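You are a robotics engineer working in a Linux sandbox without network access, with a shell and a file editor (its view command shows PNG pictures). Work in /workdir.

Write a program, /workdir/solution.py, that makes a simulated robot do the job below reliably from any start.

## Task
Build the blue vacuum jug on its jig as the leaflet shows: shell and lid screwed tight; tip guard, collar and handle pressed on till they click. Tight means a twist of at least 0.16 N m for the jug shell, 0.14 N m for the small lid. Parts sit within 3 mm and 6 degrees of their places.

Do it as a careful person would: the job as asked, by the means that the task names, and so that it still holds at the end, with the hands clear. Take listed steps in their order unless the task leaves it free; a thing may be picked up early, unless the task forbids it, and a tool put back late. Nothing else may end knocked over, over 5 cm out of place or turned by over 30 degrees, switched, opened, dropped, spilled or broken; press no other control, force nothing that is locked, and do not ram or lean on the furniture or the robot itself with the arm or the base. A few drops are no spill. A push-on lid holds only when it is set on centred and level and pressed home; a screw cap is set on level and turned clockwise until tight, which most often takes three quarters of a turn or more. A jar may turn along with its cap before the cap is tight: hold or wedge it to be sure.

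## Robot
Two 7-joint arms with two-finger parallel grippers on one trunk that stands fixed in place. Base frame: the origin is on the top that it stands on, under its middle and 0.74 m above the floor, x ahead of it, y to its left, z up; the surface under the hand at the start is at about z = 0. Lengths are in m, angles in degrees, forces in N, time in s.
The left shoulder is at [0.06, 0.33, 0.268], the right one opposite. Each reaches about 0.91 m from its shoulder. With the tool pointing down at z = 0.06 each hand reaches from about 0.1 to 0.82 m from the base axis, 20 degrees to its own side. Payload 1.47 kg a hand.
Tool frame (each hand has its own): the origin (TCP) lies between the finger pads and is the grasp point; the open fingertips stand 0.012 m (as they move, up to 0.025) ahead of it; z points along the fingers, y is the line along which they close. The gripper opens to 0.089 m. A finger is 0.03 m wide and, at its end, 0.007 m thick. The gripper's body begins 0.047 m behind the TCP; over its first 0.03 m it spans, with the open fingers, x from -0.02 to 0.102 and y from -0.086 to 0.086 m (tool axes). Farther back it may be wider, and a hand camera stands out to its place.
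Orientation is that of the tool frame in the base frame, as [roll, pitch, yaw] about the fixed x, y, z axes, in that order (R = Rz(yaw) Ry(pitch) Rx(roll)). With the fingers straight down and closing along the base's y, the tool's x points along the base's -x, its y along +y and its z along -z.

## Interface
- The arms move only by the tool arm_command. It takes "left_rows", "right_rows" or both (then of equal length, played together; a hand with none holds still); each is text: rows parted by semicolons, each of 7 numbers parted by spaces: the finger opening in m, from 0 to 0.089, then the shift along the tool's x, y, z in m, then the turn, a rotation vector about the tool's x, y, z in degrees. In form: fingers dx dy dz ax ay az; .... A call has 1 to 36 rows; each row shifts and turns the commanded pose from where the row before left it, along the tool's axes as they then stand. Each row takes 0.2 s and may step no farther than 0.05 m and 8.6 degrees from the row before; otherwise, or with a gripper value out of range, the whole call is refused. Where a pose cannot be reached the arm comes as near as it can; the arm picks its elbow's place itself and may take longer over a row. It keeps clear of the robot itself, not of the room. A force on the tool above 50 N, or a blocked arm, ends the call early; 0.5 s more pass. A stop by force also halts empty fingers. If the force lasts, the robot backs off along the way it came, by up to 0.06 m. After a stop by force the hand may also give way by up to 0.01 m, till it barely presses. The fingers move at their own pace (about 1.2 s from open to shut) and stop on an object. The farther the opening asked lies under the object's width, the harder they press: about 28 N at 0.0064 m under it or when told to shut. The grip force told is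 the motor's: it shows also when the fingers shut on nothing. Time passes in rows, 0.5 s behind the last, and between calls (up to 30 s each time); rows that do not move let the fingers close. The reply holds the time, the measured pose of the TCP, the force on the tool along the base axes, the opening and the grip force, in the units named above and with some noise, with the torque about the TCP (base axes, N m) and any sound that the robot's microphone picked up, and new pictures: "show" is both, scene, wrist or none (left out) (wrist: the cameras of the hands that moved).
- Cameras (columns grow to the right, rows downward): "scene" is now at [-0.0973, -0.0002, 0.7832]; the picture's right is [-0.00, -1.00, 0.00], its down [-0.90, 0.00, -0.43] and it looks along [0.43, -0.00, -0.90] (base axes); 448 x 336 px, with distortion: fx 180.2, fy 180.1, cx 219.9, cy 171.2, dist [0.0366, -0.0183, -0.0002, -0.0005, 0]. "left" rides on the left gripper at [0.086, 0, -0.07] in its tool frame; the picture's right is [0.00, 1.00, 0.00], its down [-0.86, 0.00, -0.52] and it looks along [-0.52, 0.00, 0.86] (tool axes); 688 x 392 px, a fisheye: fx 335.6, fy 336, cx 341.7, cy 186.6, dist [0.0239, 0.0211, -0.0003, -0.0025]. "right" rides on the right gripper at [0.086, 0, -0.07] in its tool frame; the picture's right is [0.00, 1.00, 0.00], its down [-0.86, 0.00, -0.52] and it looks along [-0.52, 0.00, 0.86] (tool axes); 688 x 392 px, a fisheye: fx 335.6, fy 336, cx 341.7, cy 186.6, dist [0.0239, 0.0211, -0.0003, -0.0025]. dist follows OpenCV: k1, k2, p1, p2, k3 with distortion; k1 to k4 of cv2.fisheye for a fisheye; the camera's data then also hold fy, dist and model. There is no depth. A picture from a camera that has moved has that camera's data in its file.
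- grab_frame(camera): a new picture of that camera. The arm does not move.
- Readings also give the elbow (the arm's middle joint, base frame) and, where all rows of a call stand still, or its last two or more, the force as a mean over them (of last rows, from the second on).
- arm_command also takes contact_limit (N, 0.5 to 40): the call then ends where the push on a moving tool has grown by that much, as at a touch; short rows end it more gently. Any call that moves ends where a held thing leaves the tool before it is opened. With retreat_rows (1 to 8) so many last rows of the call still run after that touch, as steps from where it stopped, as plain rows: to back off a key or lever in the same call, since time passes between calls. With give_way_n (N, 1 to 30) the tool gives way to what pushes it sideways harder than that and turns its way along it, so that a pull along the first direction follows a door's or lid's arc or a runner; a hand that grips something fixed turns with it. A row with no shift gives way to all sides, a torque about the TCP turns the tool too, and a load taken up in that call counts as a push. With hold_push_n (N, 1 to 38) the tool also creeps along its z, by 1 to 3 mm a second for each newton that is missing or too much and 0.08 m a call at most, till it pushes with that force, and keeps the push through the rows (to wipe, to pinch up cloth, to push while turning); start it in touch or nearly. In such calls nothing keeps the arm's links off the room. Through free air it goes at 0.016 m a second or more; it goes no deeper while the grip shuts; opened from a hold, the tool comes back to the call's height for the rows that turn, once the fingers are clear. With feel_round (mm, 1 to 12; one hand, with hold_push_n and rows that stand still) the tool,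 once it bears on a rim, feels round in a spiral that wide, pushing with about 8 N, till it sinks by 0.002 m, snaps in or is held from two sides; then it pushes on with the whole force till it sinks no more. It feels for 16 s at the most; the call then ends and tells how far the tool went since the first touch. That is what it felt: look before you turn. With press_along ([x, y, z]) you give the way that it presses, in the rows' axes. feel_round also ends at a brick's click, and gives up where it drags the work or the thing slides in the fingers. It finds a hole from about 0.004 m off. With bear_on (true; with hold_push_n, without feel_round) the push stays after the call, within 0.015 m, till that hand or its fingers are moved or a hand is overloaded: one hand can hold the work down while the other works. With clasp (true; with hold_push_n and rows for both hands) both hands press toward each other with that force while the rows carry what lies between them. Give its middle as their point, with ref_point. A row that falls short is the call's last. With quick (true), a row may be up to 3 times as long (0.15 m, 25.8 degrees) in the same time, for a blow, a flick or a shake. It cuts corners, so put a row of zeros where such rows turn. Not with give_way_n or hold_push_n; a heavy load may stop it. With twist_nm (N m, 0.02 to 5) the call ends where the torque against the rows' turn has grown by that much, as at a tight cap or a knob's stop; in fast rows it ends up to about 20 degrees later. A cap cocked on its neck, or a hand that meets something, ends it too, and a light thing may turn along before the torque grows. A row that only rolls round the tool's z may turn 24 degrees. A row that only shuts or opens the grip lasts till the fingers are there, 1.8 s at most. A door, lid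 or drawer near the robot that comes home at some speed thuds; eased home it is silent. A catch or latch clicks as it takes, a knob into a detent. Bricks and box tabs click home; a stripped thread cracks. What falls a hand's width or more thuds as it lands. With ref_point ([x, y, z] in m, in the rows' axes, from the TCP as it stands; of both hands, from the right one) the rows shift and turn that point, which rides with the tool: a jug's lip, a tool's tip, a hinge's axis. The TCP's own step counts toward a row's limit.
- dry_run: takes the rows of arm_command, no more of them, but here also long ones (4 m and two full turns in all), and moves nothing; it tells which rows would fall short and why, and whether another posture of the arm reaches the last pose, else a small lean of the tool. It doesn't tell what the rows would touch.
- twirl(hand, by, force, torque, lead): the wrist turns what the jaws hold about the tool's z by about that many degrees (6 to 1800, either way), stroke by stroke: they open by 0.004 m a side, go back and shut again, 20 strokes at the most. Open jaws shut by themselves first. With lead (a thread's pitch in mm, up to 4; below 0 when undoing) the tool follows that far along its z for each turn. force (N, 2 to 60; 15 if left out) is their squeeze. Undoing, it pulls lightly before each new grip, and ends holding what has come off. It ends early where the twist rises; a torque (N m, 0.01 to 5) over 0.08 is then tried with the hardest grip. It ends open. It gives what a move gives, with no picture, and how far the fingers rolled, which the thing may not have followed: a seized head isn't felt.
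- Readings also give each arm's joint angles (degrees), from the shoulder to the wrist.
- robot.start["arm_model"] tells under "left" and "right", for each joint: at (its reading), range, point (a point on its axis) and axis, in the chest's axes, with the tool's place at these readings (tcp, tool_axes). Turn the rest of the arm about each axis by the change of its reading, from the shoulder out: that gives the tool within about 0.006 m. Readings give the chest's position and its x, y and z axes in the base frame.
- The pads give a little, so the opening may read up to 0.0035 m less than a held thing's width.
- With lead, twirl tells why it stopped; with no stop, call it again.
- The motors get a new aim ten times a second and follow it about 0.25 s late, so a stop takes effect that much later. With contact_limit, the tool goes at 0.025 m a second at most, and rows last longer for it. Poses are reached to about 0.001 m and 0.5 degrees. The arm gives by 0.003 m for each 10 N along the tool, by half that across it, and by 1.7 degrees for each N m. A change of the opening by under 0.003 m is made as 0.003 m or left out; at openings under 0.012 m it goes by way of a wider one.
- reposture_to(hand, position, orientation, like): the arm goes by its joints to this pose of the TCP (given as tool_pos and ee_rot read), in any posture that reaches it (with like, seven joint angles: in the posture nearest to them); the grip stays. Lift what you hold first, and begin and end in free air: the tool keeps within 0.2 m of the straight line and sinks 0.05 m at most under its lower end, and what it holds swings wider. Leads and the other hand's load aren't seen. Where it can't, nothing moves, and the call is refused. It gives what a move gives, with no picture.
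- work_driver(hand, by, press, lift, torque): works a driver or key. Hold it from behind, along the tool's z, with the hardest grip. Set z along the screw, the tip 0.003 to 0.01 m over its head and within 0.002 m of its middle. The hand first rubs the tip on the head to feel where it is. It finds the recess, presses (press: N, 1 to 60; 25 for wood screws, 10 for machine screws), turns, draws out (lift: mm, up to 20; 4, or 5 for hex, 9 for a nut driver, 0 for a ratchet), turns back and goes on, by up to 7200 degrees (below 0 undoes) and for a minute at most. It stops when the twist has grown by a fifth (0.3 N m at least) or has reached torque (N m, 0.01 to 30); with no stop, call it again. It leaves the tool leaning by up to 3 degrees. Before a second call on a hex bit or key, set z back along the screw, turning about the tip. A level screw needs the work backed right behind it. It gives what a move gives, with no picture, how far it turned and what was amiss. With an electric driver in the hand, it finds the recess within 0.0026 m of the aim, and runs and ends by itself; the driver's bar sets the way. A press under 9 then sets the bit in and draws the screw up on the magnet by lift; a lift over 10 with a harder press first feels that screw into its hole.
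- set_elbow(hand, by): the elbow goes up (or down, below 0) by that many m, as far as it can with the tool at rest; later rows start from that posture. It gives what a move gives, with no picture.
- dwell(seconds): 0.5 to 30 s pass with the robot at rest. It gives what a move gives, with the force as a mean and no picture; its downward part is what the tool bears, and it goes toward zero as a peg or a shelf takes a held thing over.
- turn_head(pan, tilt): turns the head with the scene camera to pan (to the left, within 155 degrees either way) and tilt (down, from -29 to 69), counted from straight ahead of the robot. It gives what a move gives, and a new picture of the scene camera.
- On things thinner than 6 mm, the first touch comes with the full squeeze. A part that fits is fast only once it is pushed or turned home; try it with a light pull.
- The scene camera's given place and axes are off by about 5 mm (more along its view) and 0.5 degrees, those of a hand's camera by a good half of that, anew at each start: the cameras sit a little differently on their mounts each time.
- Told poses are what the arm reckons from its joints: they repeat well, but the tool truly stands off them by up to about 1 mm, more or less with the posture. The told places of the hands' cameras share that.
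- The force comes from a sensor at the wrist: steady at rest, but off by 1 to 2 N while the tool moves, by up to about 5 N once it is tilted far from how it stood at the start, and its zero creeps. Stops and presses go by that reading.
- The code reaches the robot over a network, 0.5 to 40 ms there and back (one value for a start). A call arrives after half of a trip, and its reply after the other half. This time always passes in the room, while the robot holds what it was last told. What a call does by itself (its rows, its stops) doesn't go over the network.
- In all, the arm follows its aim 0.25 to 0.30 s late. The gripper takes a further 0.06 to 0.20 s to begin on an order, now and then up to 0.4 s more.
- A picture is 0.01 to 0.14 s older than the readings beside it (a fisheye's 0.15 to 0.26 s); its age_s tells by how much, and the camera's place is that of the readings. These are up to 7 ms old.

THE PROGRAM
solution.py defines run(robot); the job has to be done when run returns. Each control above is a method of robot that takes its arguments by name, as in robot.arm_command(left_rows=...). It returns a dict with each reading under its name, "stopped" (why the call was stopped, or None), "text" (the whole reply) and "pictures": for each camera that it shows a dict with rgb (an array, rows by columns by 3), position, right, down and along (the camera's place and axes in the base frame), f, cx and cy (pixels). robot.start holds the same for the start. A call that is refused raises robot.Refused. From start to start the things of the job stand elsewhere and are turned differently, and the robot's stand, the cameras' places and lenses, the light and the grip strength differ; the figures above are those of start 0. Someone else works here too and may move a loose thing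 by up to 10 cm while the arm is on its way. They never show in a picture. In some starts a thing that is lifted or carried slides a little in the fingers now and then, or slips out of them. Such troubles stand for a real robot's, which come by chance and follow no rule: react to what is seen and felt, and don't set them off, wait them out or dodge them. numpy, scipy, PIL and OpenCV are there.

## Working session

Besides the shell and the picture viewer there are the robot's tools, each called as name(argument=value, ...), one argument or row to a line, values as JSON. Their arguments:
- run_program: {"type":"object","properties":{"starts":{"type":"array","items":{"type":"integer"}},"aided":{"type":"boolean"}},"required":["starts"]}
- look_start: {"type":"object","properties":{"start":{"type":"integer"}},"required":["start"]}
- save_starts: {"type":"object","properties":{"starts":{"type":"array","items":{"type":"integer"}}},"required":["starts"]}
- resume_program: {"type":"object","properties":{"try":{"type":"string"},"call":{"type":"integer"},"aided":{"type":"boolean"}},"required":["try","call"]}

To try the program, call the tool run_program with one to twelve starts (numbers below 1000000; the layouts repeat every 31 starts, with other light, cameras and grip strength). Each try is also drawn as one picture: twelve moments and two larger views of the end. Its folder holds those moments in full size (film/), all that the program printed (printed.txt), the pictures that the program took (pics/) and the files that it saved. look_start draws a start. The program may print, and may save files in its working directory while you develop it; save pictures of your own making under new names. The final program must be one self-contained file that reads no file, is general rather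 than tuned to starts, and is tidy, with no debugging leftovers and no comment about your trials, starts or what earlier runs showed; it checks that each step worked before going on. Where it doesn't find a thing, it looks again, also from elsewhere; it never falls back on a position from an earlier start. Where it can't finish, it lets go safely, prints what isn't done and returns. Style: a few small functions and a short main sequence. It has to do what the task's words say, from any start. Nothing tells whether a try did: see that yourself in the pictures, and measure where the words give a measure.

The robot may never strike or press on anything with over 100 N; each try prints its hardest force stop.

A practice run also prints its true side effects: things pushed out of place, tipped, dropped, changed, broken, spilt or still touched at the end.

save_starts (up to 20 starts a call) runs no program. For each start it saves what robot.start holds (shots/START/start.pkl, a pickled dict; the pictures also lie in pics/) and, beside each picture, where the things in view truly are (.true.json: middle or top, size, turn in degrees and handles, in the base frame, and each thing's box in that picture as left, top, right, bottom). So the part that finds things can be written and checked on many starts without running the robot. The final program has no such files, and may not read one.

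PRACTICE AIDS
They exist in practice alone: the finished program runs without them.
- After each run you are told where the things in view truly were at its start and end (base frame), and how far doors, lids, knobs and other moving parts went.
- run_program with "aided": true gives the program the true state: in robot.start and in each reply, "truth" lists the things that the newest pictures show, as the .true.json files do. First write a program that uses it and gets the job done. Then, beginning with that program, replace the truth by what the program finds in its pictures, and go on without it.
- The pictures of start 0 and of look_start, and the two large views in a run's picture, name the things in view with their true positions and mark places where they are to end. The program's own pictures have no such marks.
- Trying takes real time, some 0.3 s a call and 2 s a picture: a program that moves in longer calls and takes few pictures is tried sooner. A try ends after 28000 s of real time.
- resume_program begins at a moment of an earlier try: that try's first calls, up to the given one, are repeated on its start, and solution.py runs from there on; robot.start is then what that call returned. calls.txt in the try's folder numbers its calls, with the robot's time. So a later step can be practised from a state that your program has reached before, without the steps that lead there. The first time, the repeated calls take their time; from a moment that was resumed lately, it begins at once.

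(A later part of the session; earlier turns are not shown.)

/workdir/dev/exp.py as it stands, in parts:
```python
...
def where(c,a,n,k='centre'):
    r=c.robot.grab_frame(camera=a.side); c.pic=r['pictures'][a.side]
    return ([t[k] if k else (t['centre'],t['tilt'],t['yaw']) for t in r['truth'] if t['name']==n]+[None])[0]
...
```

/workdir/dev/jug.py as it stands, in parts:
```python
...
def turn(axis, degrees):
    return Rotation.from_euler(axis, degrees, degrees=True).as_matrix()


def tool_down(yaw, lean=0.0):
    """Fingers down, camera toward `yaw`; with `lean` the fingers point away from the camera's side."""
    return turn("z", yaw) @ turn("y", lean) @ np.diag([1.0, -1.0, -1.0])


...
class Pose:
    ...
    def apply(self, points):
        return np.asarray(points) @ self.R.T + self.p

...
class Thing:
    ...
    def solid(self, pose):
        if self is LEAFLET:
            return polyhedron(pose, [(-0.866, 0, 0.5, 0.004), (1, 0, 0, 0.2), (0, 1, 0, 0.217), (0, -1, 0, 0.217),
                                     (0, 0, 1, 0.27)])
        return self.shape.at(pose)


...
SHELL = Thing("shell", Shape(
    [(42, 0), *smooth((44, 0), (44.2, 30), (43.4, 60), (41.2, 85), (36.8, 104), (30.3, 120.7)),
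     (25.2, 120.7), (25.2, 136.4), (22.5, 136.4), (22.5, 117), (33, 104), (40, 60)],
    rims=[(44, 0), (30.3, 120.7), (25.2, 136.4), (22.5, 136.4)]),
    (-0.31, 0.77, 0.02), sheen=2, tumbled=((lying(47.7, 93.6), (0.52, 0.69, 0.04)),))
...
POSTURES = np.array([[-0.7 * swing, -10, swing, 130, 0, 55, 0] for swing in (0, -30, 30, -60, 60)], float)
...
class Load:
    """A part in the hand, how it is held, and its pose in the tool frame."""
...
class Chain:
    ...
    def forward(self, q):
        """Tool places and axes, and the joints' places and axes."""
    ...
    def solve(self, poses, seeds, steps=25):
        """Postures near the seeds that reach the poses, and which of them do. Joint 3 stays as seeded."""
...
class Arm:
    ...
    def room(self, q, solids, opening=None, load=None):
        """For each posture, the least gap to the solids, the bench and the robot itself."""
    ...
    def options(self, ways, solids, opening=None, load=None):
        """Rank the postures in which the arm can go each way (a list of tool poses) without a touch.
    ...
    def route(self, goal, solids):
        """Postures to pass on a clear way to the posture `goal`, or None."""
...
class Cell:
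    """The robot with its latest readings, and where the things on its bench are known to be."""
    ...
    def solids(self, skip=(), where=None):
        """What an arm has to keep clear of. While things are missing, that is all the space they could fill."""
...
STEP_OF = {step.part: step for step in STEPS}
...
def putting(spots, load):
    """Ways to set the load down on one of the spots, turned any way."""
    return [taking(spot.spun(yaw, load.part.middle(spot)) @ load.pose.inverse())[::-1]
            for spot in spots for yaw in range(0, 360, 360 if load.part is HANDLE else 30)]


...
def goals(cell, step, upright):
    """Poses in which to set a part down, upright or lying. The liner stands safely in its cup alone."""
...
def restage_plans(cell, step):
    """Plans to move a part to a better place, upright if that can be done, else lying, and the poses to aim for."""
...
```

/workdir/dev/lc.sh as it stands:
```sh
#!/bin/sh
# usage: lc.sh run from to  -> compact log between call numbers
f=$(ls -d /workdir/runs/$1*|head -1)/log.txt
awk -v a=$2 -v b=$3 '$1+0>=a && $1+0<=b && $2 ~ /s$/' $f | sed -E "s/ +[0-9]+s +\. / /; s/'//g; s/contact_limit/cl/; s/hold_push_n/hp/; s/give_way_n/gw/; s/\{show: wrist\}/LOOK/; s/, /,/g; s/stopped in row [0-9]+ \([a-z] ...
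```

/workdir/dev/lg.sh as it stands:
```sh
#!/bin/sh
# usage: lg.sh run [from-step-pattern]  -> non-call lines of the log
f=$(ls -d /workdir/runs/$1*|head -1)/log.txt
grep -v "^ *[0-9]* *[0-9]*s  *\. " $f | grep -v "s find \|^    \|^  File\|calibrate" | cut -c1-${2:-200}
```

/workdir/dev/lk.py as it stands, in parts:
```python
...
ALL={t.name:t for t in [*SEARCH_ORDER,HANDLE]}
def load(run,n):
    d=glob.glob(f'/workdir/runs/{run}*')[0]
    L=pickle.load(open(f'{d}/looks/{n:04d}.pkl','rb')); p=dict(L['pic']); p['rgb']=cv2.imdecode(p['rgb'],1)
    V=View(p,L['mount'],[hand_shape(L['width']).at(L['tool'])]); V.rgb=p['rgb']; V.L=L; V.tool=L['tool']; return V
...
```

run_program(
  starts=[111,112,113,115],
  aided=true,
)

```text
start 111: the program ran to its end; ended at 1799 s after 560 calls; force stops 0; side effects: none; picture: runs/055_start111/film.png
truly, at the start (base frame, m): small base cap middle [0.086, 0.114, 0.01], turned -66.0 degrees; rubber cushion middle [0.416, 0.105, 0.006], turned -23.0 degrees; glass liner middle [0.405, 0.38, 0.072], turned -90.0 degrees; neck gasket middle [0.324, 0.45, 0.006], turned -154.0 degrees; trim ring middle [0.408, -0.242, 0.002], turned -106.0 degrees; short strainer middle [0.354, 0.109, 0.021], turned -173.0 degrees; tip guard middle [0.199, 0.191, 0.006], turned 65.0 degrees; jug shell middle [0.399, 0.247, 0.043], turned -2.0 degrees; spout collar middle [0.324, -0.05, 0.018], turned -115.0 degrees; jug handle middle [0.415, -0.151, 0.064], turned 90.0 degrees; small lid middle [0.268, -0.27, 0.016], turned 128.0 degrees; leaflet middle [0.569, 0.12, 0.133], turned -90.0 degrees
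truly, at the end (base frame, m): small base cap middle [0.28, 0.11, 0.022], turned -34.0 degrees; glass liner middle [0.281, 0.111, 0.094], turned -154.0 degrees; neck gasket middle [0.28, 0.11, 0.159], turned 143.0 degrees; trim ring middle [0.408, -0.242, 0.002], turned -106.0 degrees; short strainer middle [0.48, 0.54, 0.021], turned -114.0 degrees; jug shell middle [0.28, 0.11, 0.096], turned 163.0 degrees; spout collar middle [0.324, -0.05, 0.018], turned -115.0 degrees; jug handle middle [0.415, -0.151, 0.064], turned 90.0 degrees; small lid middle [0.34, -0.259, 0.016], turned 129.0 degrees; leaflet middle [0.569, 0.12, 0.133], turned -90.0 degrees
shell: it is not between the fingers
shell: it is not between the fingers
shell: it is not between the fingers
shell: it is not between the fingers
moving the shell to a free place
moving the strainer to a free place
moving the base cap to a free place
shell: the left hand did not get there (it fell short)
shell: not found: shell
shell: not found: shell
shell: not found: shell
shell: not found: shell
shell: not found: shell
giving up: the shell does not go on
not done: shell, trim ring, collar, handle, strainer, lid

start 112: the program ran to its end; ended at 226 s after 87 calls; force stops 1, the hardest at 50 N; side effects: none; picture: runs/055_start112/film.png
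truly, at the start (base frame, m): small base cap middle [0.252, 0.073, 0.01], turned 5.0 degrees; rubber cushion middle [0.486, 0.224, 0.006], turned 19.0 degrees; glass liner middle [0.141, 0.181, 0.068], turned 121.0 degrees; neck gasket middle [0.41, 0.267, 0.006], turned 7.0 degrees; trim ring middle [0.132, 0.011, 0.002], turned -1.0 degrees; short strainer middle [0.156, -0.098, 0.021], turned 61.0 degrees; tip guard middle [0.377, -0.036, 0.006], turned -102.0 degrees; jug shell middle [0.403, 0.095, 0.042], turned 67.0 degrees; spout collar middle [0.395, -0.224, 0.018], turned -126.0 degrees; jug handle middle [0.415, -0.351, 0.064], turned 90.0 degrees; small lid middle [0.224, -0.289, 0.016], turned 11.0 degrees; leaflet middle [0.584, -0.09, 0.133], turned -90.0 degrees
truly, at the end (base frame, m): small base cap middle [0.252, 0.073, 0.01], turned 5.0 degrees; rubber cushion middle [0.486, 0.224, 0.006], turned 19.0 degrees; glass liner middle [0.141, 0.181, 0.068], turned 121.0 degrees; neck gasket middle [0.41, 0.267, 0.006], turned 7.0 degrees; trim ring middle [0.132, 0.011, 0.002], turned -1.0 degrees; short strainer middle [0.156, -0.098, 0.021], turned 61.0 degrees; tip guard middle [0.377, -0.036, 0.006], turned -102.0 degrees; jug shell middle [0.276, 0.299, 0.068], turned -35.0 degrees; spout collar middle [0.395, -0.224, 0.018], turned -126.0 degrees; jug handle middle [0.415, -0.351, 0.064], turned 90.0 degrees; small lid middle [0.224, -0.289, 0.016], turned 11.0 degrees
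moving the shell to a free place
shell: the left hand did not get there (stopped (left hand): the force on the tool passed its limit at 50 N (the readings are from after the stop); the commanded pose is now the measured one)
shell: it is not seen in the hand
shell: it is not seen in the hand
base cap: the left hand did not get there (stopped in row 2 (left hand): the arm was blocked (hand on something outside); the commanded pose is now the measured one)
base cap: the left hand did not get there (stopped in row 4 (left hand): the arm was blocked (hand on something outside); the commanded pose is now the measured one)
base cap: the left hand did not get there (stopped in row 3 (left hand): the arm was blocked (hand on something outside); the commanded pose is now the measured one)
giving up: the base cap does not go on
the left hand is not clear: the left hand did not get there (stopped in row 3 (left hand): the arm was blocked; the commanded pose is now the measured one)
not done: base cap, tip guard, cushion, liner, gasket, shell, trim ring, collar, handle, strainer, lid

start 113: the program ran to its end; ended at 547 s after 241 calls; force stops 0; side effects: none; picture: runs/055_start113/film.png
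truly, at the start (base frame, m): small base cap middle [0.419, 0.516, 0.01], turned 102.0 degrees; rubber cushion middle [0.285, 0.578, 0.006], turned 25.0 degrees; glass liner middle [0.314, 0.457, 0.068], turned -5.0 degrees; neck gasket middle [0.222, 0.343, 0.006], turned 35.0 degrees; trim ring middle [0.297, -0.217, 0.002], turned -27.0 degrees; short strainer middle [0.408, 0.122, 0.021], turned -108.0 degrees; tip guard middle [0.225, 0.225, 0.006], turned 103.0 degrees; jug shell middle [0.381, 0.294, 0.042], turned 66.0 degrees; spout collar middle [0.406, 0.021, 0.018], turned 128.0 degrees; jug handle middle [0.415, -0.151, 0.064], turned 90.0 degrees; small lid middle [0.43, -0.271, 0.016], turned 55.0 degrees; leaflet middle [0.584, 0.11, 0.133], turned -90.0 degrees
truly, at the end (base frame, m): small base cap middle [0.28, 0.109, 0.022], turned 30.0 degrees; rubber cushion middle [0.285, 0.578, 0.006], turned 25.0 degrees; glass liner middle [0.314, 0.457, 0.068], turned -5.0 degrees; neck gasket middle [0.222, 0.343, 0.006], turned 35.0 degrees; trim ring middle [0.297, -0.217, 0.002], turned -27.0 degrees; short strainer middle [0.408, 0.122, 0.021], turned -108.0 degrees; tip guard middle [0.28, 0.109, 0.028], turned 76.0 degrees; jug shell middle [0.26, -0.499, 0.068], turned -71.0 degrees; spout collar middle [0.406, 0.021, 0.018], turned 128.0 degrees; jug handle middle [0.415, -0.151, 0.064], turned 90.0 degrees; small lid middle [0.43, -0.271, 0.016], turned 55.0 degrees; leaflet middle [0.584, 0.11, 0.133], turned -90.0 degrees
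moving the shell to a free place
tip guard: the right hand did not get there (it fell short)
tip guard: the right hand did not get there (it fell short)
tip guard: the right hand did not get there (it fell short)
tip guard: not found: tip guard
tip guard: not found: tip guard
tip guard: not found: tip guard
giving up: the tip guard does not go on
not done: tip guard, cushion, liner, gasket, shell, trim ring, collar, handle, strainer, lid

start 115: the program ran to its end; ended at 814 s after 337 calls; force stops 1, the hardest at 50 N; side effects: none; picture: runs/055_start115/film.png
truly, at the start (base frame, m): small base cap middle [0.383, 0.045, 0.01], turned 6.0 degrees; rubber cushion middle [0.33, -0.203, 0.006], turned 36.0 degrees; glass liner middle [0.31, 0.341, 0.068], turned -23.0 degrees; neck gasket middle [0.512, 0.184, 0.006], turned 98.0 degrees; trim ring middle [0.135, 0.009, 0.002], turned -107.0 degrees; short strainer middle [0.443, -0.252, 0.021], turned 108.0 degrees; tip guard middle [0.456, 0.118, 0.006], turned 20.0 degrees; jug shell middle [0.142, 0.142, 0.043], turned -162.0 degrees; spout collar middle [0.217, -0.258, 0.018], turned 26.0 degrees; jug handle middle [0.415, -0.351, 0.064], turned 90.0 degrees; small lid middle [0.343, -0.41, 0.016], turned -162.0 degrees; leaflet middle [0.584, -0.09, 0.133], turned -90.0 degrees
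truly, at the end (base frame, m): small base cap middle [0.28, -0.09, 0.022], turned -32.0 degrees; rubber cushion middle [0.33, -0.203, 0.006], turned 36.0 degrees; glass liner middle [0.31, 0.341, 0.068], turned -23.0 degrees; neck gasket middle [0.512, 0.184, 0.006], turned 98.0 degrees; trim ring middle [0.135, 0.009, 0.002], turned -107.0 degrees; short strainer middle [0.443, -0.252, 0.021], turned 108.0 degrees; tip guard middle [0.28, -0.09, 0.028], turned 55.0 degrees; jug shell middle [0.24, 0.241, 0.068], turned -95.0 degrees; spout collar middle [0.217, -0.258, 0.018], turned 26.0 degrees; jug handle middle [0.415, -0.351, 0.064], turned 90.0 degrees; small lid middle [0.343, -0.41, 0.016], turned -162.0 degrees
moving the shell to a free place
moving the shell to a free place
tip guard: the left hand did not get there (stopped in row 1 (left hand): the force on the tool passed its limit at 50 N (the readings are from after the stop); the commanded pose is now the measured one)
tip guard: not found: tip guard
tip guard: not found: tip guard
tip guard: not found: tip guard
tip guard: not found: tip guard
tip guard: not found: tip guard
giving up: the tip guard does not go on
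not done: tip guard, cushion, liner, gasket, shell, trim ring, collar, handle, strainer, lid
```

```bash
cd /workdir; for r in 113 115; do n=$(grep "PRINT tip guard" runs/055_start$r/log.txt | head -1 | awk '{print $1}'); echo "== $r"; sh dev/lc.sh 055_start$r $((n-16)) $((n)) 170; done
```

```text
== 113
119 arm r 4 265.2 [0.2809,0.1098,0.048] [-180.0,0.0,70.0] q-5.5 F [0.1,0.1,0.5] M [-0.02,0.02,0.0] w 0.0147 16.7 
120 arm r 2 266.4 [0.2814,0.11,0.0479] [-180.0,0.0,70.0] q-5.5 F [0.1,0.4,-0.2] M [-0.06,0.02,-0.01] w 0.024 0.0 
121 arm r 5 267.9 [0.2811,0.1107,0.075] [-180.0,0.0,70.0] q-5.6 F [0.1,0.0,-0.6] M [0.0,0.02,-0.02] w 0.024 0.0 
122 arm r 2 269.3 [0.281,0.1106,0.0748] [-180.0,0.0,70.0] q-5.6 F [0.3,0.1,-0.3] M [0.0,0.06,-0.02] w 0.0 21.6 
123 arm r 1 270.1 [0.2813,0.1095,0.0724] [-180.0,0.0,70.0] q-5.7 F [0.2,0.1,-0.5] M [0.0,0.05,-0.01] w 0.0 21.7 
124 arm r 1 270.8 [0.28,0.1093,0.0724] [-180.0,0.0,70.0] q-5.5 F [0.1,0.1,-0.3] M [-0.01,0.03,-0.01] w 0.0 21.7 
125 arm r 4 {cl: 4} 272.4 [0.2803,0.1099,0.0591] [-180.0,0.0,70.0] q-5.4 F [0.1,0.3,0.4] M [-0.06,0.03,-0.01] w 0.0 22.3 ["TOUCH
126 arm r 1 273.2 [0.28,0.1096,0.059] [180.0,-0.2,70.0] q-5.3 F [0.7,0.9,2.8] M [-0.02,0.03,0.0] w 0.0 21.5 
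127 arm r 1 274.0 [0.28,0.1096,0.0589] [179.9,-0.3,70.0] q-5.3 F [0.1,-0.6,6.5] M [-0.04,0.05,0.0] w 0.0 22.4 
128 arm r 1 274.8 [0.2802,0.1098,0.0589] [180.0,-0.4,70.0] q-5.4 F [-0.7,-0.8,9.7] M [-0.02,0.06,-0.01] w 0.0 22.2 
129 arm r 1 275.5 [0.2802,0.11,0.0588] [179.9,-0.5,70.0] q-5.3 F [-0.6,-1.8,13.4] M [-0.1,0.05,0.0] w 0.0 22.1 
130 arm r 1 276.3 [0.2801,0.1098,0.0588] [179.9,-0.8,70.0] q-5.3 F [-0.5,0.1,15.5] M [-0.05,0.02,-0.01] w 0.0 22.2 
131 arm r 1 277.1 [0.2801,0.1098,0.0587] [179.9,-0.8,70.0] q-5.3 F [-1.2,-1.6,19.4] M [-0.11,0.06,0.0] w 0.0 22.4 
132 arm r 1 277.8 [0.28,0.1097,0.0586] [179.9,-1.0,70.0] q-5.3 F [-1.1,-1.4,22.1] M [-0.11,0.05,-0.01] w 0.0 22.0 
133 arm r 1 278.6 [0.2802,0.1098,0.0587] [179.9,-1.1,70.1] q-5.4 F [-1.9,-2.0,25.8] M [-0.08,0.11,0.0] w 0.0 22.0 
134 arm r 1 279.4 [0.2799,0.1094,0.0577] [179.8,-1.1,70.0] q-5.2 F [-0.8,-1.7,25.7] M [-0.12,0.12,0.0] w 0.0 22.1 [heard: snap]
135 dwe r 1 {seconds: 0.5} 280.4 [0.2799,0.1094,0.0577] [179.8,-1.1,70.0] q-5.2 F [-1.2,-1.8,25.6] M [-0.12,0.06,-0.01] w 0.0 21.7 
135 362s PRINT tip guard: the right hand did not get there (it fell short)
== 115
138 arm l 1 285.5 [0.2806,-0.0906,0.0512] [179.7,-0.6,-49.9] q13.7 F [-0.9,-0.1,14.7] M [0.01,-0.06,0.0] w 0.0144 16.1 
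139 arm l 1 286.3 [0.2805,-0.0901,0.0502] [179.7,-0.8,-49.9] q13.7 F [0.1,-0.5,15.0] M [-0.03,-0.01,0.0] w 0.0144 17.2 
140 arm l 1 287.1 [0.2807,-0.09,0.0484] [179.7,-0.8,-49.9] q13.8 F [0.0,-0.5,15.1] M [-0.04,-0.05,0.01] w 0.0144 17.8 
141 arm l 5 288.6 [0.2805,-0.0899,0.0485] [179.9,0.1,-49.9] q13.7 F [-0.2,-0.4,0.9] M [-0.02,-0.02,0.01] w 0.0144 17.0 
142 arm l 2 290.0 [0.2805,-0.0899,0.0485] [179.9,0.1,-49.9] q13.7 F [-0.2,0.0,0.0] M [-0.01,-0.02,0.0] w 0.024 0.1 
143 arm l 5 291.6 [0.2804,-0.0908,0.0748] [179.8,0.1,-49.9] q13.5 F [-0.2,0.3,-0.3] M [-0.05,-0.02,0.01] w 0.024 0.0 
144 arm l 2 293.2 [0.2804,-0.0897,0.0746] [179.8,0.1,-49.9] q13.5 F [-0.4,0.4,-0.3] M [-0.06,-0.05,0.01] w 0.0 21.7 
145 arm l 1 294.0 [0.2795,-0.0898,0.0712] [179.9,0.1,-49.9] q13.6 F [0.0,0.2,-0.1] M [-0.03,0.0,0.01] w 0.0 22.6 
146 arm l 1 294.7 [0.2804,-0.0899,0.0732] [179.8,0.1,-49.9] q13.5 F [-0.2,-0.1,0.1] M [0.0,-0.02,0.01] w 0.0 22.0 
147 arm l 4 {cl: 4} 296.4 [0.2799,-0.0903,0.0587] [179.9,0.1,-49.9] q13.8 F [-0.2,0.2,0.5] M [-0.01,-0.02,0.01] w 0.0 22.3 ["TOUCH
148 arm l 1 297.2 [0.2797,-0.0904,0.0586] [179.8,-0.1,-49.9] q13.9 F [0.4,0.0,3.0] M [-0.07,-0.03,0.01] w 0.0 21.5 
149 arm l 1 298.0 [0.2797,-0.0903,0.0586] [179.8,-0.3,-49.9] q13.8 F [-0.3,0.0,6.3] M [-0.04,-0.03,0.0] w 0.0 21.8 
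150 arm l 1 298.8 [0.2798,-0.0905,0.0585] [179.8,-0.3,-49.9] q13.8 F [-0.9,1.5,10.1] M [-0.03,0.02,0.0] w 0.0 21.8 
151 arm l 1 299.6 [0.2799,-0.0905,0.0584] [179.7,-0.6,-49.9] q13.8 F [-0.5,0.0,12.5] M [-0.04,-0.03,0.0] w 0.0 21.9 
152 arm l 1 300.4 [0.28,-0.0906,0.0583] [179.7,-0.6,-49.9] q13.8 F [-1.3,1.3,16.2] M [0.0,0.01,0.01] w 0.0 21.7 
153 arm l 1 301.6 [0.2794,-0.0895,0.0573] [179.6,-0.6,-49.9] q13.8 F [-0.1,0.0,0.5] M [0.03,-0.01,0.01] w 0.0 22.5 [heard: snap,the force on the tool passed its limit at 
154 dwe r 1 {seconds: 0.5} 302.6 [0.3297,-0.36,0.3601] [179.9,0.0,0.2] q-6.2 F [-0.4,-0.4,0.0] M [0.07,-0.06,0.01] w 0.0888 0.0 
154 393s PRINT tip guard: the left hand did not get there (the force on the tool passed its limit at 50 N (the readings are from after the stop)
```

```bash
cd /workdir; sh dev/lg.sh 055_start112 170 | head -14;  n=$(grep "PRINT shell" runs/055_start112/log.txt | head -1 | awk '{print $1}'); sh dev/lc.sh 055_start112 $((n-6)) $((n+4)) 170
```

```text
 49  211s === STEP base cap
 49  214s take shell left lean 90 [  41.   22.    0.  109.  -19.   63. -145.]
 52  221s close_look shell True [0.92] [336.4 114.5  47.8] t93.6 y163.9 | err [-1.2  0.6  1.5] truth t94 y67.0
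 56  228s close_look shell True [0.78] [336.6 114.6  48.1] t93.6 y163.9 | err [-1.   0.7  1.8] truth t94 y67.0
 61  235s PRINT moving the shell to a free place
 63  241s restage TROUBLE the left hand did not get there (stopped (left hand): the force on the tool passed its limit at 50 N (the readings are from after the stop); the
 63  241s PRINT shell: the left hand did not get there (stopped (left hand): the force on the tool passed its limit at 50 N (the readings are from after the stop); the co
 66  255s refit shell [0.01, 0.03, 0.33] moved [0. 0. 0.] [0. 0. 0.] | err [-18.6  -6.3  -1. ] truth t21 y-35.0
 66  255s PRINT shell: it is not seen in the hand
 69  268s refit shell [0.02, 0.03, 0.35] moved [0. 0. 0.] [0. 0. 0.] | err [-17.9  -7.2  -0.6] truth t21 y-35.0
 69  268s PRINT shell: it is not seen in the hand
 72  281s refit shell [0.06, 0.08, 0.47] moved [ -5.5   0.4 -19.9] [-0.  18.3  0.1] | err [ 3.3 -0.2  6. ] truth t19 y-36.0
 76  288s lower 4.5
 81  293s PRINT base cap: the left hand did not get there (stopped in row 2 (left hand): the arm was blocked (hand on something outside); the commanded pose is now the me
 57 arm l 1 169.4 [0.4691,0.0726,0.0488] [160.0,-3.5,163.9] q-143.0 F [0.3,0.1,0.1] M [-0.02,0.05,0.0] w 0.064 0.1 
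 58 arm l 2 171.3 [0.4692,0.0725,0.0489] [160.0,-3.5,163.9] q-143.0 F [0.3,0.1,0.3] M [0.0,0.05,-0.01] w 0.0508 22.1 
 59 arm l 1 LOOK 172.0 [0.4692,0.0725,0.0489] [160.0,-3.5,163.9] q-143.0 F [0.4,0.3,0.4] M [-0.03,0.05,-0.01] w 0.0508 21.4 
 60 arm l 5 173.6 [0.4693,0.0728,0.0648] [160.0,-3.4,163.9] q-143.6 F [0.2,0.2,-0.7] M [-0.03,-0.02,0.0] w 0.0508 21.5 
 61 arm l 4 174.9 [0.4694,0.0728,0.1093] [160.0,-3.4,163.9] q-145.7 F [0.3,0.1,-0.8] M [-0.01,0.0,0.0] w 0.0508 21.8 
 61 235s PRINT moving the shell to a free place
 62 rep l 1 178.2 [0.352,0.2669,0.1366] [160.0,48.8,-64.9] q-28.2 F [0.8,-0.5,1.5] M [-0.14,-0.17,0.02] w 0.0504 16.7 [stopped (left hand): the force on the tool passed i
 63 dwe r 1 {seconds: 0.5} 179.2 [0.3299,-0.3596,0.36] [-179.8,0.1,0.0] q-6.3 F [0.1,0.3,0.4] M [-0.05,0.01,0.01] w 0.0888 0.0 
 63 241s restage TROUBLE the left hand did not get there (stopped (left hand): the force on the tool passed its limit at 50 N (the readings are from after the stop)
 63 241s PRINT shell: the left hand did not get there (stopped (left hand): the force on the tool passed its limit at 50 N (the readings are from after the stop)
 64 arm l 16 {cl: 10} 186.1 [0.3519,0.2681,0.2961] [160.0,48.8,-64.8] q-33.2 F [0.1,0.2,-0.8] M [0.06,0.0,-0.03] w 0.0504 16.2 
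 65 rep l 1 189.0 [0.2899,0.3034,0.1984] [-41.6,90.0,158.9] q8.7 F [0.0,0.0,-0.7] M [0.0,-0.08,0.01] w 0.0504 16.2 
 66 arm l 1 LOOK 189.8 [0.29,0.3032,0.1985] [-27.0,90.0,173.0] q8.6 F [-0.1,0.0,-0.7] M [0.0,-0.09,0.01] w 0.0504 16.7 
 66 255s refit shell [0.01,0.03,0.33] moved [0. 0. 0.] [0. 0. 0.] | err [-18.6 -6.3 -1. ] truth t21 y-35.0
 66 255s PRINT shell: it is not seen in the hand
 67 arm l 13 {cl: 10} 195.5 [0.2897,0.3038,0.3235] [-25.5,90.0,174.6] q14.0 F [0.0,0.0,-0.7] M [0.0,-0.07,0.0] w 0.0504 16.5 
```

```bash
cd /workdir; sh dev/lc.sh 055_start112 68 90 170; head -c 600 runs/055_start112/calls.txt; echo; sed -n 60,64p runs/055_start112/calls.txt | cut -c1-700; ls runs/055_start112 runs/055_start112/film; grep -h -o "hardest at [0-9]* N" -r runs/*/*.txt | sort | uniq -c
```

```text
 68 rep l 1 198.1 [0.2897,0.3033,0.1984] [76.8,90.0,-83.2] q8.7 F [-0.1,0.0,-0.4] M [0.03,-0.12,0.01] w 0.0504 16.5 
 69 arm l 1 LOOK 198.8 [0.2897,0.3033,0.1989] [-87.6,90.0,112.4] q8.8 F [-0.1,0.1,-0.4] M [0.02,-0.12,0.02] w 0.0504 16.1 
 69 268s refit shell [0.02,0.03,0.35] moved [0. 0. 0.] [0. 0. 0.] | err [-17.9 -7.2 -0.6] truth t21 y-35.0
 69 268s PRINT shell: it is not seen in the hand
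 70 arm l 13 {cl: 10} 204.5 [0.2892,0.3039,0.324] [-111.2,90.0,88.8] q14.2 F [0.0,-0.1,-0.7] M [0.01,-0.07,-0.01] w 0.0504 16.2 
 71 rep l 1 207.2 [0.2901,0.3038,0.1986] [77.0,90.0,-83.0] q8.6 F [-0.1,0.0,-0.5] M [0.02,-0.12,0.01] w 0.0499 15.7 
 72 arm l 1 LOOK 207.9 [0.2901,0.3038,0.199] [91.4,90.0,-68.5] q8.7 F [0.0,0.1,-0.5] M [0.01,-0.11,0.03] w 0.0499 15.9 
 72 281s refit shell [0.06,0.08,0.47] moved [ -5.5 0.4 -19.9] [-0. 18.3 0.1] | err [ 3.3 -0.2 6. ] truth t19 y-36.0
 73 arm l 4 209.5 [0.2906,0.3049,0.1725] [0.2,71.7,-159.8] q7.7 F [0.1,-0.1,-0.8] M [-0.01,-0.1,0.01] w 0.0499 15.6 
 74 arm l 3 {cl: 6} 211.0 [0.2908,0.3044,0.1477] [0.2,71.8,-159.8] q7.1 F [0.2,0.0,-0.5] M [0.0,-0.14,0.02] w 0.0499 16.4 
 75 arm l 6 {cl: 4} 212.7 [0.2907,0.3042,0.1375] [0.2,71.7,-159.8] q6.9 F [0.3,0.0,0.6] M [0.0,-0.1,0.01] w 0.0499 15.1 ["TOUCH
 76 arm l 3 {cl: 4} 213.7 [0.291,0.3043,0.1375] [0.2,71.7,-159.8] q6.9 F [0.2,0.0,0.5] M [-0.02,-0.07,0.02] w 0.0499 15.8 ["TOUCH
 76 288s lower 4.5
 77 arm l 2 215.0 [0.291,0.3043,0.1375] [0.2,71.7,-159.8] q6.9 F [0.0,0.1,0.0] M [0.01,-0.11,0.02] w 0.0592 0.1 
 78 arm l 4 216.3 [0.3012,0.3086,0.1336] [0.2,71.7,-159.8] q7.1 F [0.1,-0.1,0.1] M [0.01,-0.13,0.01] w 0.0592 0.1 
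 79 arm l 3 217.5 [0.3328,0.3189,0.1318] [0.5,68.9,-159.9] q8.5 F [-19.5,-5.7,38.2] M [-0.3,0.95,-0.02] w 0.0592 0.0 
 80 arm l 4 218.3 [0.3349,0.3195,0.1327] [0.4,68.3,-159.9] q8.7 F [0.1,-0.1,0.0] M [0.0,-0.11,0.0] w 0.0592 0.0 [the left wrist leant on something,up to 25 N,the arm was 
 81 dwe r 1 {seconds: 0.5} 219.4 [0.3299,-0.3598,0.3604] [-179.8,0.1,0.0] q-6.3 F [-0.1,0.4,0.3] M [-0.06,-0.02,0.0] w 0.0888 0.0 [the left wrist leant on something,up to
 81 293s PRINT base cap: the left hand did not get there (the arm was blocked (hand on something outside)
 82 arm l 4 220.6 [0.339,0.321,0.1321] [0.6,68.5,-159.8] q8.8 F [0.0,-0.2,0.7] M [-0.01,-0.15,0.03] w 0.0592 0.1 [the left wrist leant on something,up to 20 N,the arm was
 83 dwe r 1 {seconds: 0.5} 221.6 [0.3299,-0.3597,0.3604] [-179.8,0.1,0.0] q-6.3 F [-0.1,0.2,0.2] M [-0.04,-0.02,0.0] w 0.0888 0.1 
 83 294s PRINT base cap: the left hand did not get there (the arm was blocked (hand on something outside)
 84 arm l 3 222.7 [0.3438,0.3224,0.1321] [0.5,68.5,-159.8] q9.1 F [-0.1,-0.3,0.4] M [-0.02,-0.12,-0.01] w 0.0592 0.1 [the left wrist leant on something,up to 21 N,the arm
 85 dwe r 1 {seconds: 0.5} 223.7 [0.3299,-0.3597,0.3604] [-179.8,0.1,0.0] q-6.3 F [-0.1,0.2,0.3] M [-0.04,-0.01,0.0] w 0.0888 0.1 
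 85 296s PRINT base cap: the left hand did not get there (the arm was blocked (hand on something outside)
 85 296s PRINT giving up: the base cap does not go on
 86 arm l 3 224.7 [0.3482,0.3239,0.132] [0.5,68.5,-159.8] q9.3 F [0.2,-0.1,0.4] M [0.01,-0.16,0.0] w 0.0592 0.1 [the left wrist leant on something,up to 13 N,the arm was 
 87 dwe r 1 {seconds: 0.5} 225.7 [0.3299,-0.3598,0.3604] [-179.8,0.1,0.0] q-6.3 F [-0.2,0.2,0.3] M [-0.04,-0.03,0.0] w 0.0888 0.0 
 87 298s PRINT the left hand is not clear: the left hand did not get there (the arm was blocked
 87 298s PRINT not done: base cap,tip guard,cushion,liner,gasket,shell,trim ring,collar,handle,strainer,lid
 87 298s END
1 1.4 s arm_command
2 2.5 s arm_command
3 4.6 s reposture_to
4 6.6 s reposture_to
5 7.8 s reposture_to
6 8.6 s arm_command
7 12.2 s reposture_to
8 15.8 s reposture_to
9 16.5 s arm_command
10 21.4 s reposture_to
11 23.7 s reposture_to
12 24.4 s arm_command
13 27.9 s reposture_to
14 28.7 s arm_command
15 31.9 s reposture_to
16 33.7 s reposture_to
17 34.4 s arm_command
18 37.9 s reposture_to
19 38.7 s arm_command
20 42.5 s reposture_to
21 43.5 s reposture_to
22 47.1 s reposture_to
23 47.8 s arm_command
24 51.4 s reposture_to
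25 55.0 s reposture_to
26 55.8 s arm_command
27 59.4 s reposture_to
28 6
60 173.6 s arm_command
61 174.9 s arm_command
62 178.2 s reposture_to
63 179.2 s dwell
64 186.1 s arm_command
runs/055_start112:
calls.txt
film
film.png
log.txt
looks
pics
printed.txt
solution.py
state_49.pkl

runs/055_start112/film:
00_0s.png
01_12s.png
02_28s.png
03_43s.png
04_55s.png
05_69s.png
06_102s.png
07_141s.png
08_159s.png
09_178s.png
10_205s.png
11_226s.png
     37 hardest at 53 N
```

View /workdir/runs/055_start112/film.png

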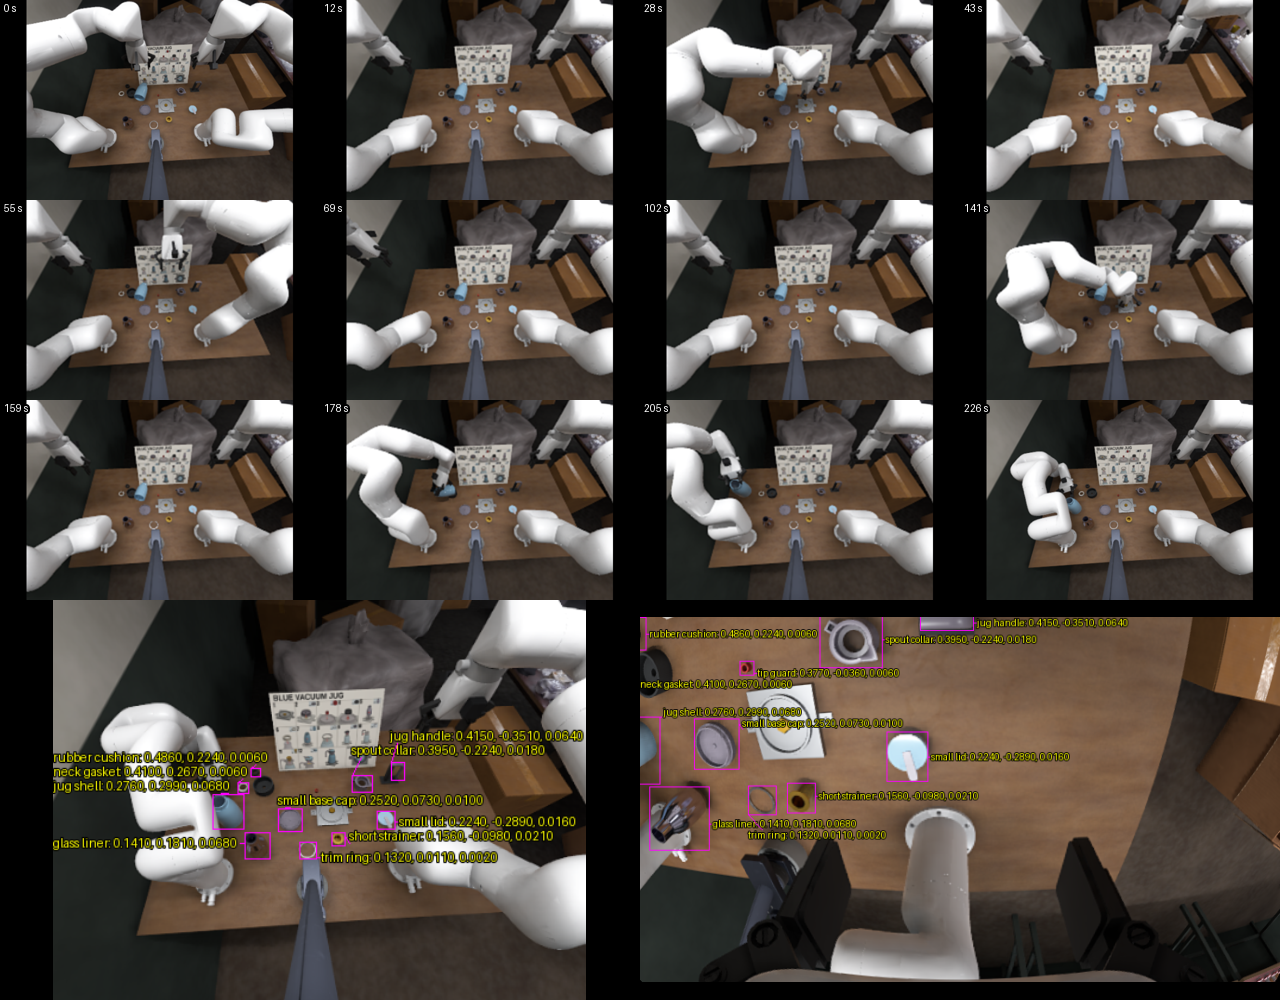

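```bash
cd /workdir/dev; cat > st.py <<'EOF'
"""rebuild a Cell from a harness state"""
from lk import *
class FR:
    class Refused(Exception): pass
    def __init__(s,S): s.start={**pickle.load(open('/workdir/shots/0/start.pkl','rb')),'arm_model':S['model'],'chest position':S['chest']}
def setq(a,q,w=None):
    a.cell.readings[a.side+'_joint angles']=list(q); p,R=(x[0] for x in a.chain.forward(np.array([q],float))[:2])
    a.cell.readings[a.side+'_tool_pos']=p; a.cell.readings[a.side+'_ee_rot']=Rotation.from_matrix(R).as_euler('xyz',degrees=True); a.aimed=a.pose
    if w: a.cell.readings[a.side+'_grip_width']=w
def cellof(run,n):
    S=pickle.load(open(glob.glob(f'/workdir/runs/{run}*')[0]+f'/state_{n}.pkl','rb'))
    c=Cell(FR(S)); c.where={ALL[k]:v for k,v in S['where'].items()}; c.built=[ALL[k] for k in S['built']]; c.missing=set()
    for a,m in zip(c.arms,S['mounts']):
        a.mount=m; setq(a,a.chain.solve([Pose([0.33,0.36*a.outward,0.36],tool_down(0))],POSTURES[:1],50)[0][0])
    return c
def P(p,r): return Pose(p,turn('xyz',r))
EOF
python -c "
from st import *
c=cellof('055_start112',49); a=c.arms[0]
print({k.name:v.p for k,v in c.where.items()})
q0=a.chain.solve([P([0.4694,0.0728,0.1093],[160.0,-3.4,163.9])],[[41,22,0,109,-19,63,-145]])[0][0]
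V=load('055_start112',59); lp=V.L['load'][1]; a.load=Load(SHELL,STEP_OF[SHELL].hold,lp); c.where.pop(SHELL); setq(a,q0,0.0508)
spots=goals(c,STEP_OF[SHELL],True) if 0 else None
for seed in POSTURES:
  q1,g=a.chain.solve([P([0.2899,0.3034,0.1984],[-41.6,90.0,158.9])],[seed+[10,40,0,0,0,0,0]],60); print(q1.round(),g)
qs=a.chain.solve([P([0.352,0.2669,0.1366],[160.0,48.8,-64.9])],[q0+[-30,0,0,0,0,0,110]],60); print('stop',qs)
L=P([0.352,0.2669,0.1366],[160.0,48.8,-64.9])@lp; print(L.p,L.tilt,(L.apply(np.vstack(SHELL.shape.hulls))[:,2].min()))
for t,p in c.where.items(): print(t.name,a.room(qs[0],[t.solid(p)]))
print(q0)
"
```

```text
{'jig': array([ 0.2796, -0.0898, -0.    ]), 'leaflet': array([ 0.4911, -0.0963, -0.    ]), 'shell': array([0.3372, 0.1127, 0.0477]), 'gasket': array([ 0.4099,  0.2656, -0.    ]), 'trim ring': array([0.1288, 0.0105, 0.    ]), 'strainer': array([ 0.1554, -0.0969,  0.    ]), 'lid': array([ 0.2313, -0.286 , -0.    ]), 'collar': array([ 0.3961, -0.2224, -0.    ]), 'base cap': array([0.2511, 0.0733, 0.    ]), 'cushion': array([ 0.4866,  0.2257, -0.    ]), 'tip guard': array([ 0.3775, -0.0353,  0.    ]), 'handle stand': array([ 0.4154, -0.3455,  0.0001]), 'handle': array([ 0.4154, -0.3493,  0.0001]), 'liner': array([0.1394, 0.1819, 0.    ]), 'cup': array([0.4054, 0.1814, 0.0001])}
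[[ -9.  30.   0. 112.  15. 127.   9.]] [ True]
[[ 19.  34. -30. 111.  17. 131.  -5.]] [ True]
[[-37.  34.  30. 113.  11. 124.  22.]] [ True]
[[ 44.  52. -60. 109.  20. 139. -30.]] [ True]
[[-63.  52.  60. 114.   4. 121.  45.]] [ True]
stop (array([[ 22.9006,  16.4927,   0.    , 118.2998, -12.7122,  95.6877, -28.1311]]), array([ True]))
[0.3845 0.1892 0.0259] 41.2 -0.003075072427039447
jig [0.0959]
leaflet [0.0746]
gasket [0.0233]
trim ring [0.0959]
strainer [0.0959]
lid [0.0959]
collar [0.0959]
base cap [0.0898]
cushion [0.0635]
tip guard [0.0959]
handle stand [0.0959]
handle [0.0959]
liner [0.0959]
cup [0.0058]
[  39.2471   18.9758    0.      112.5458  -19.5215   61.1261 -146.0572]
```

```bash
cd /workdir/dev; python -c "
from st import *
c=cellof('055_start112',49); a=c.arms[0]; step=STEP_OF[SHELL]
ch,spots=restage_plans(c,step); print([s.p for s in spots])
q0=a.chain.solve([P([0.4694,0.0728,0.1093],[160.0,-3.4,163.9])],[[41,22,0,109,-19,63,-145]])[0][0]
V=load('055_start112',59); lp=V.L['load'][1]; a.load=Load(SHELL,STEP_OF[SHELL].hold,lp); c.where.pop(SHELL); setq(a,q0,0.0508)
ways=putting(spots,a.load)
for cost,i,q in a.options(ways,c.solids())[:2]:
    r=a.route(q,c.solids()); print(cost,ways[i][0].p,q.round(),r if r is None else r.round())
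    if r is not None:
        t=np.linspace(0,1,11); qs=q0+np.outer(t,r[0]-q0); p,R=a.chain.forward(qs)[:2]
        for k in range(11): print(qs[k].round(),p[k],a.room(qs[k:k+1],[*c.solids(),lambda x:x[...,2]]).round(3),(Pose(p[k],R[k])@lp).apply(np.vstack(SHELL.shape.hulls))[:,2].min().round(3))
"
```

```text
[array([ 0.28, -0.46,  0.  ]), array([0.3, 0.4, 0. ]), array([ 0.48, -0.5 ,  0.  ]), array([0.48, 0.4 , 0.  ]), array([0.28, 0.3 , 0.  ])]
0.11884775360713476 [0.2896 0.3035 0.1987] [ -9.  30.   0. 112.  14. 127.   9.] [[ -9.  24.   0. 112.  15. 133.  11.]
 [ -9.  30.   0. 112.  14. 127.   9.]]
[  39.   19.    0.  113.  -20.   61. -146.] [0.4694 0.0728 0.1093] [0.038] 0.061
[  34.   19.    0.  112.  -16.   68. -130.] [0.4583 0.1242 0.1035] [0.03] 0.057
[  30.   20.    0.  112.  -13.   76. -115.] [0.44   0.1687 0.1022] [0.031] 0.054
[ 25.  21.   0. 112.  -9.  83. -99.] [0.417  0.2056 0.1056] [0.024] 0.05
[ 20.  21.   0. 112.  -6.  90. -83.] [0.3916 0.2346 0.1138] [0.022] 0.042
[ 15.  22.   0. 112.  -2.  97. -68.] [0.3661 0.2563 0.1266] [0.025] 0.034
[ 10.  22.   0. 112.   1. 104. -52.] [0.3424 0.2717 0.1439] [0.021] 0.03
[  6.  23.   0. 112.   5. 112. -36.] [0.3222 0.2822 0.1653] [0.032] 0.033
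[  1.  23.   0. 112.   8. 119. -21.] [0.3064 0.2897 0.1903] [0.046] 0.046
[ -4.  24.   0. 112.  12. 126.  -5.] [0.2956 0.2961 0.2184] [0.067] 0.072
[ -9.  24.   0. 112.  15. 133.  11.] [0.2896 0.3035 0.2487] [0.053] 0.11
0.13599959745992607 [0.31   0.3982 0.1987] [ -1.  34.   0. 105. -15. 130. -10.] [[ -1.  29.   0. 104. -16. 136. -12.]
 [ -1.  34.   0. 105. -15. 130. -10.]]
[  39.   19.    0.  113.  -20.   61. -146.] [0.4694 0.0728 0.1093] [0.038] 0.061
[  35.   20.    0.  112.  -19.   69. -133.] [0.466  0.1247 0.1063] [0.03] 0.059
[  31.   21.    0.  111.  -19.   76. -119.] [0.4567 0.1736 0.1076] [0.026] 0.057
[  27.   22.    0.  110.  -19.   84. -106.] [0.4426 0.2185 0.1131] [0.026] 0.052
[ 23.  23.   0. 109. -18.  91. -92.] [0.4248 0.2587 0.1227] [0.023] 0.044
[ 19.  24.   0. 108. -18.  99. -79.] [0.4046 0.2939 0.1361] [0.024] 0.038
[ 15.  25.   0. 108. -18. 106. -65.] [0.3832 0.3239 0.1531] [0.032] 0.035
[ 11.  26.   0. 107. -17. 113. -52.] [0.362  0.3488 0.1732] [0.039] 0.038
[  7.  27.   0. 106. -17. 121. -39.] [0.3421 0.369  0.1962] [0.051] 0.051
[  3.  28.   0. 105. -17. 128. -25.] [0.3245 0.3852 0.2216] [0.074] 0.075
[ -1.  29.   0. 104. -16. 136. -12.] [0.31   0.3982 0.2487] [0.075] 0.11
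```

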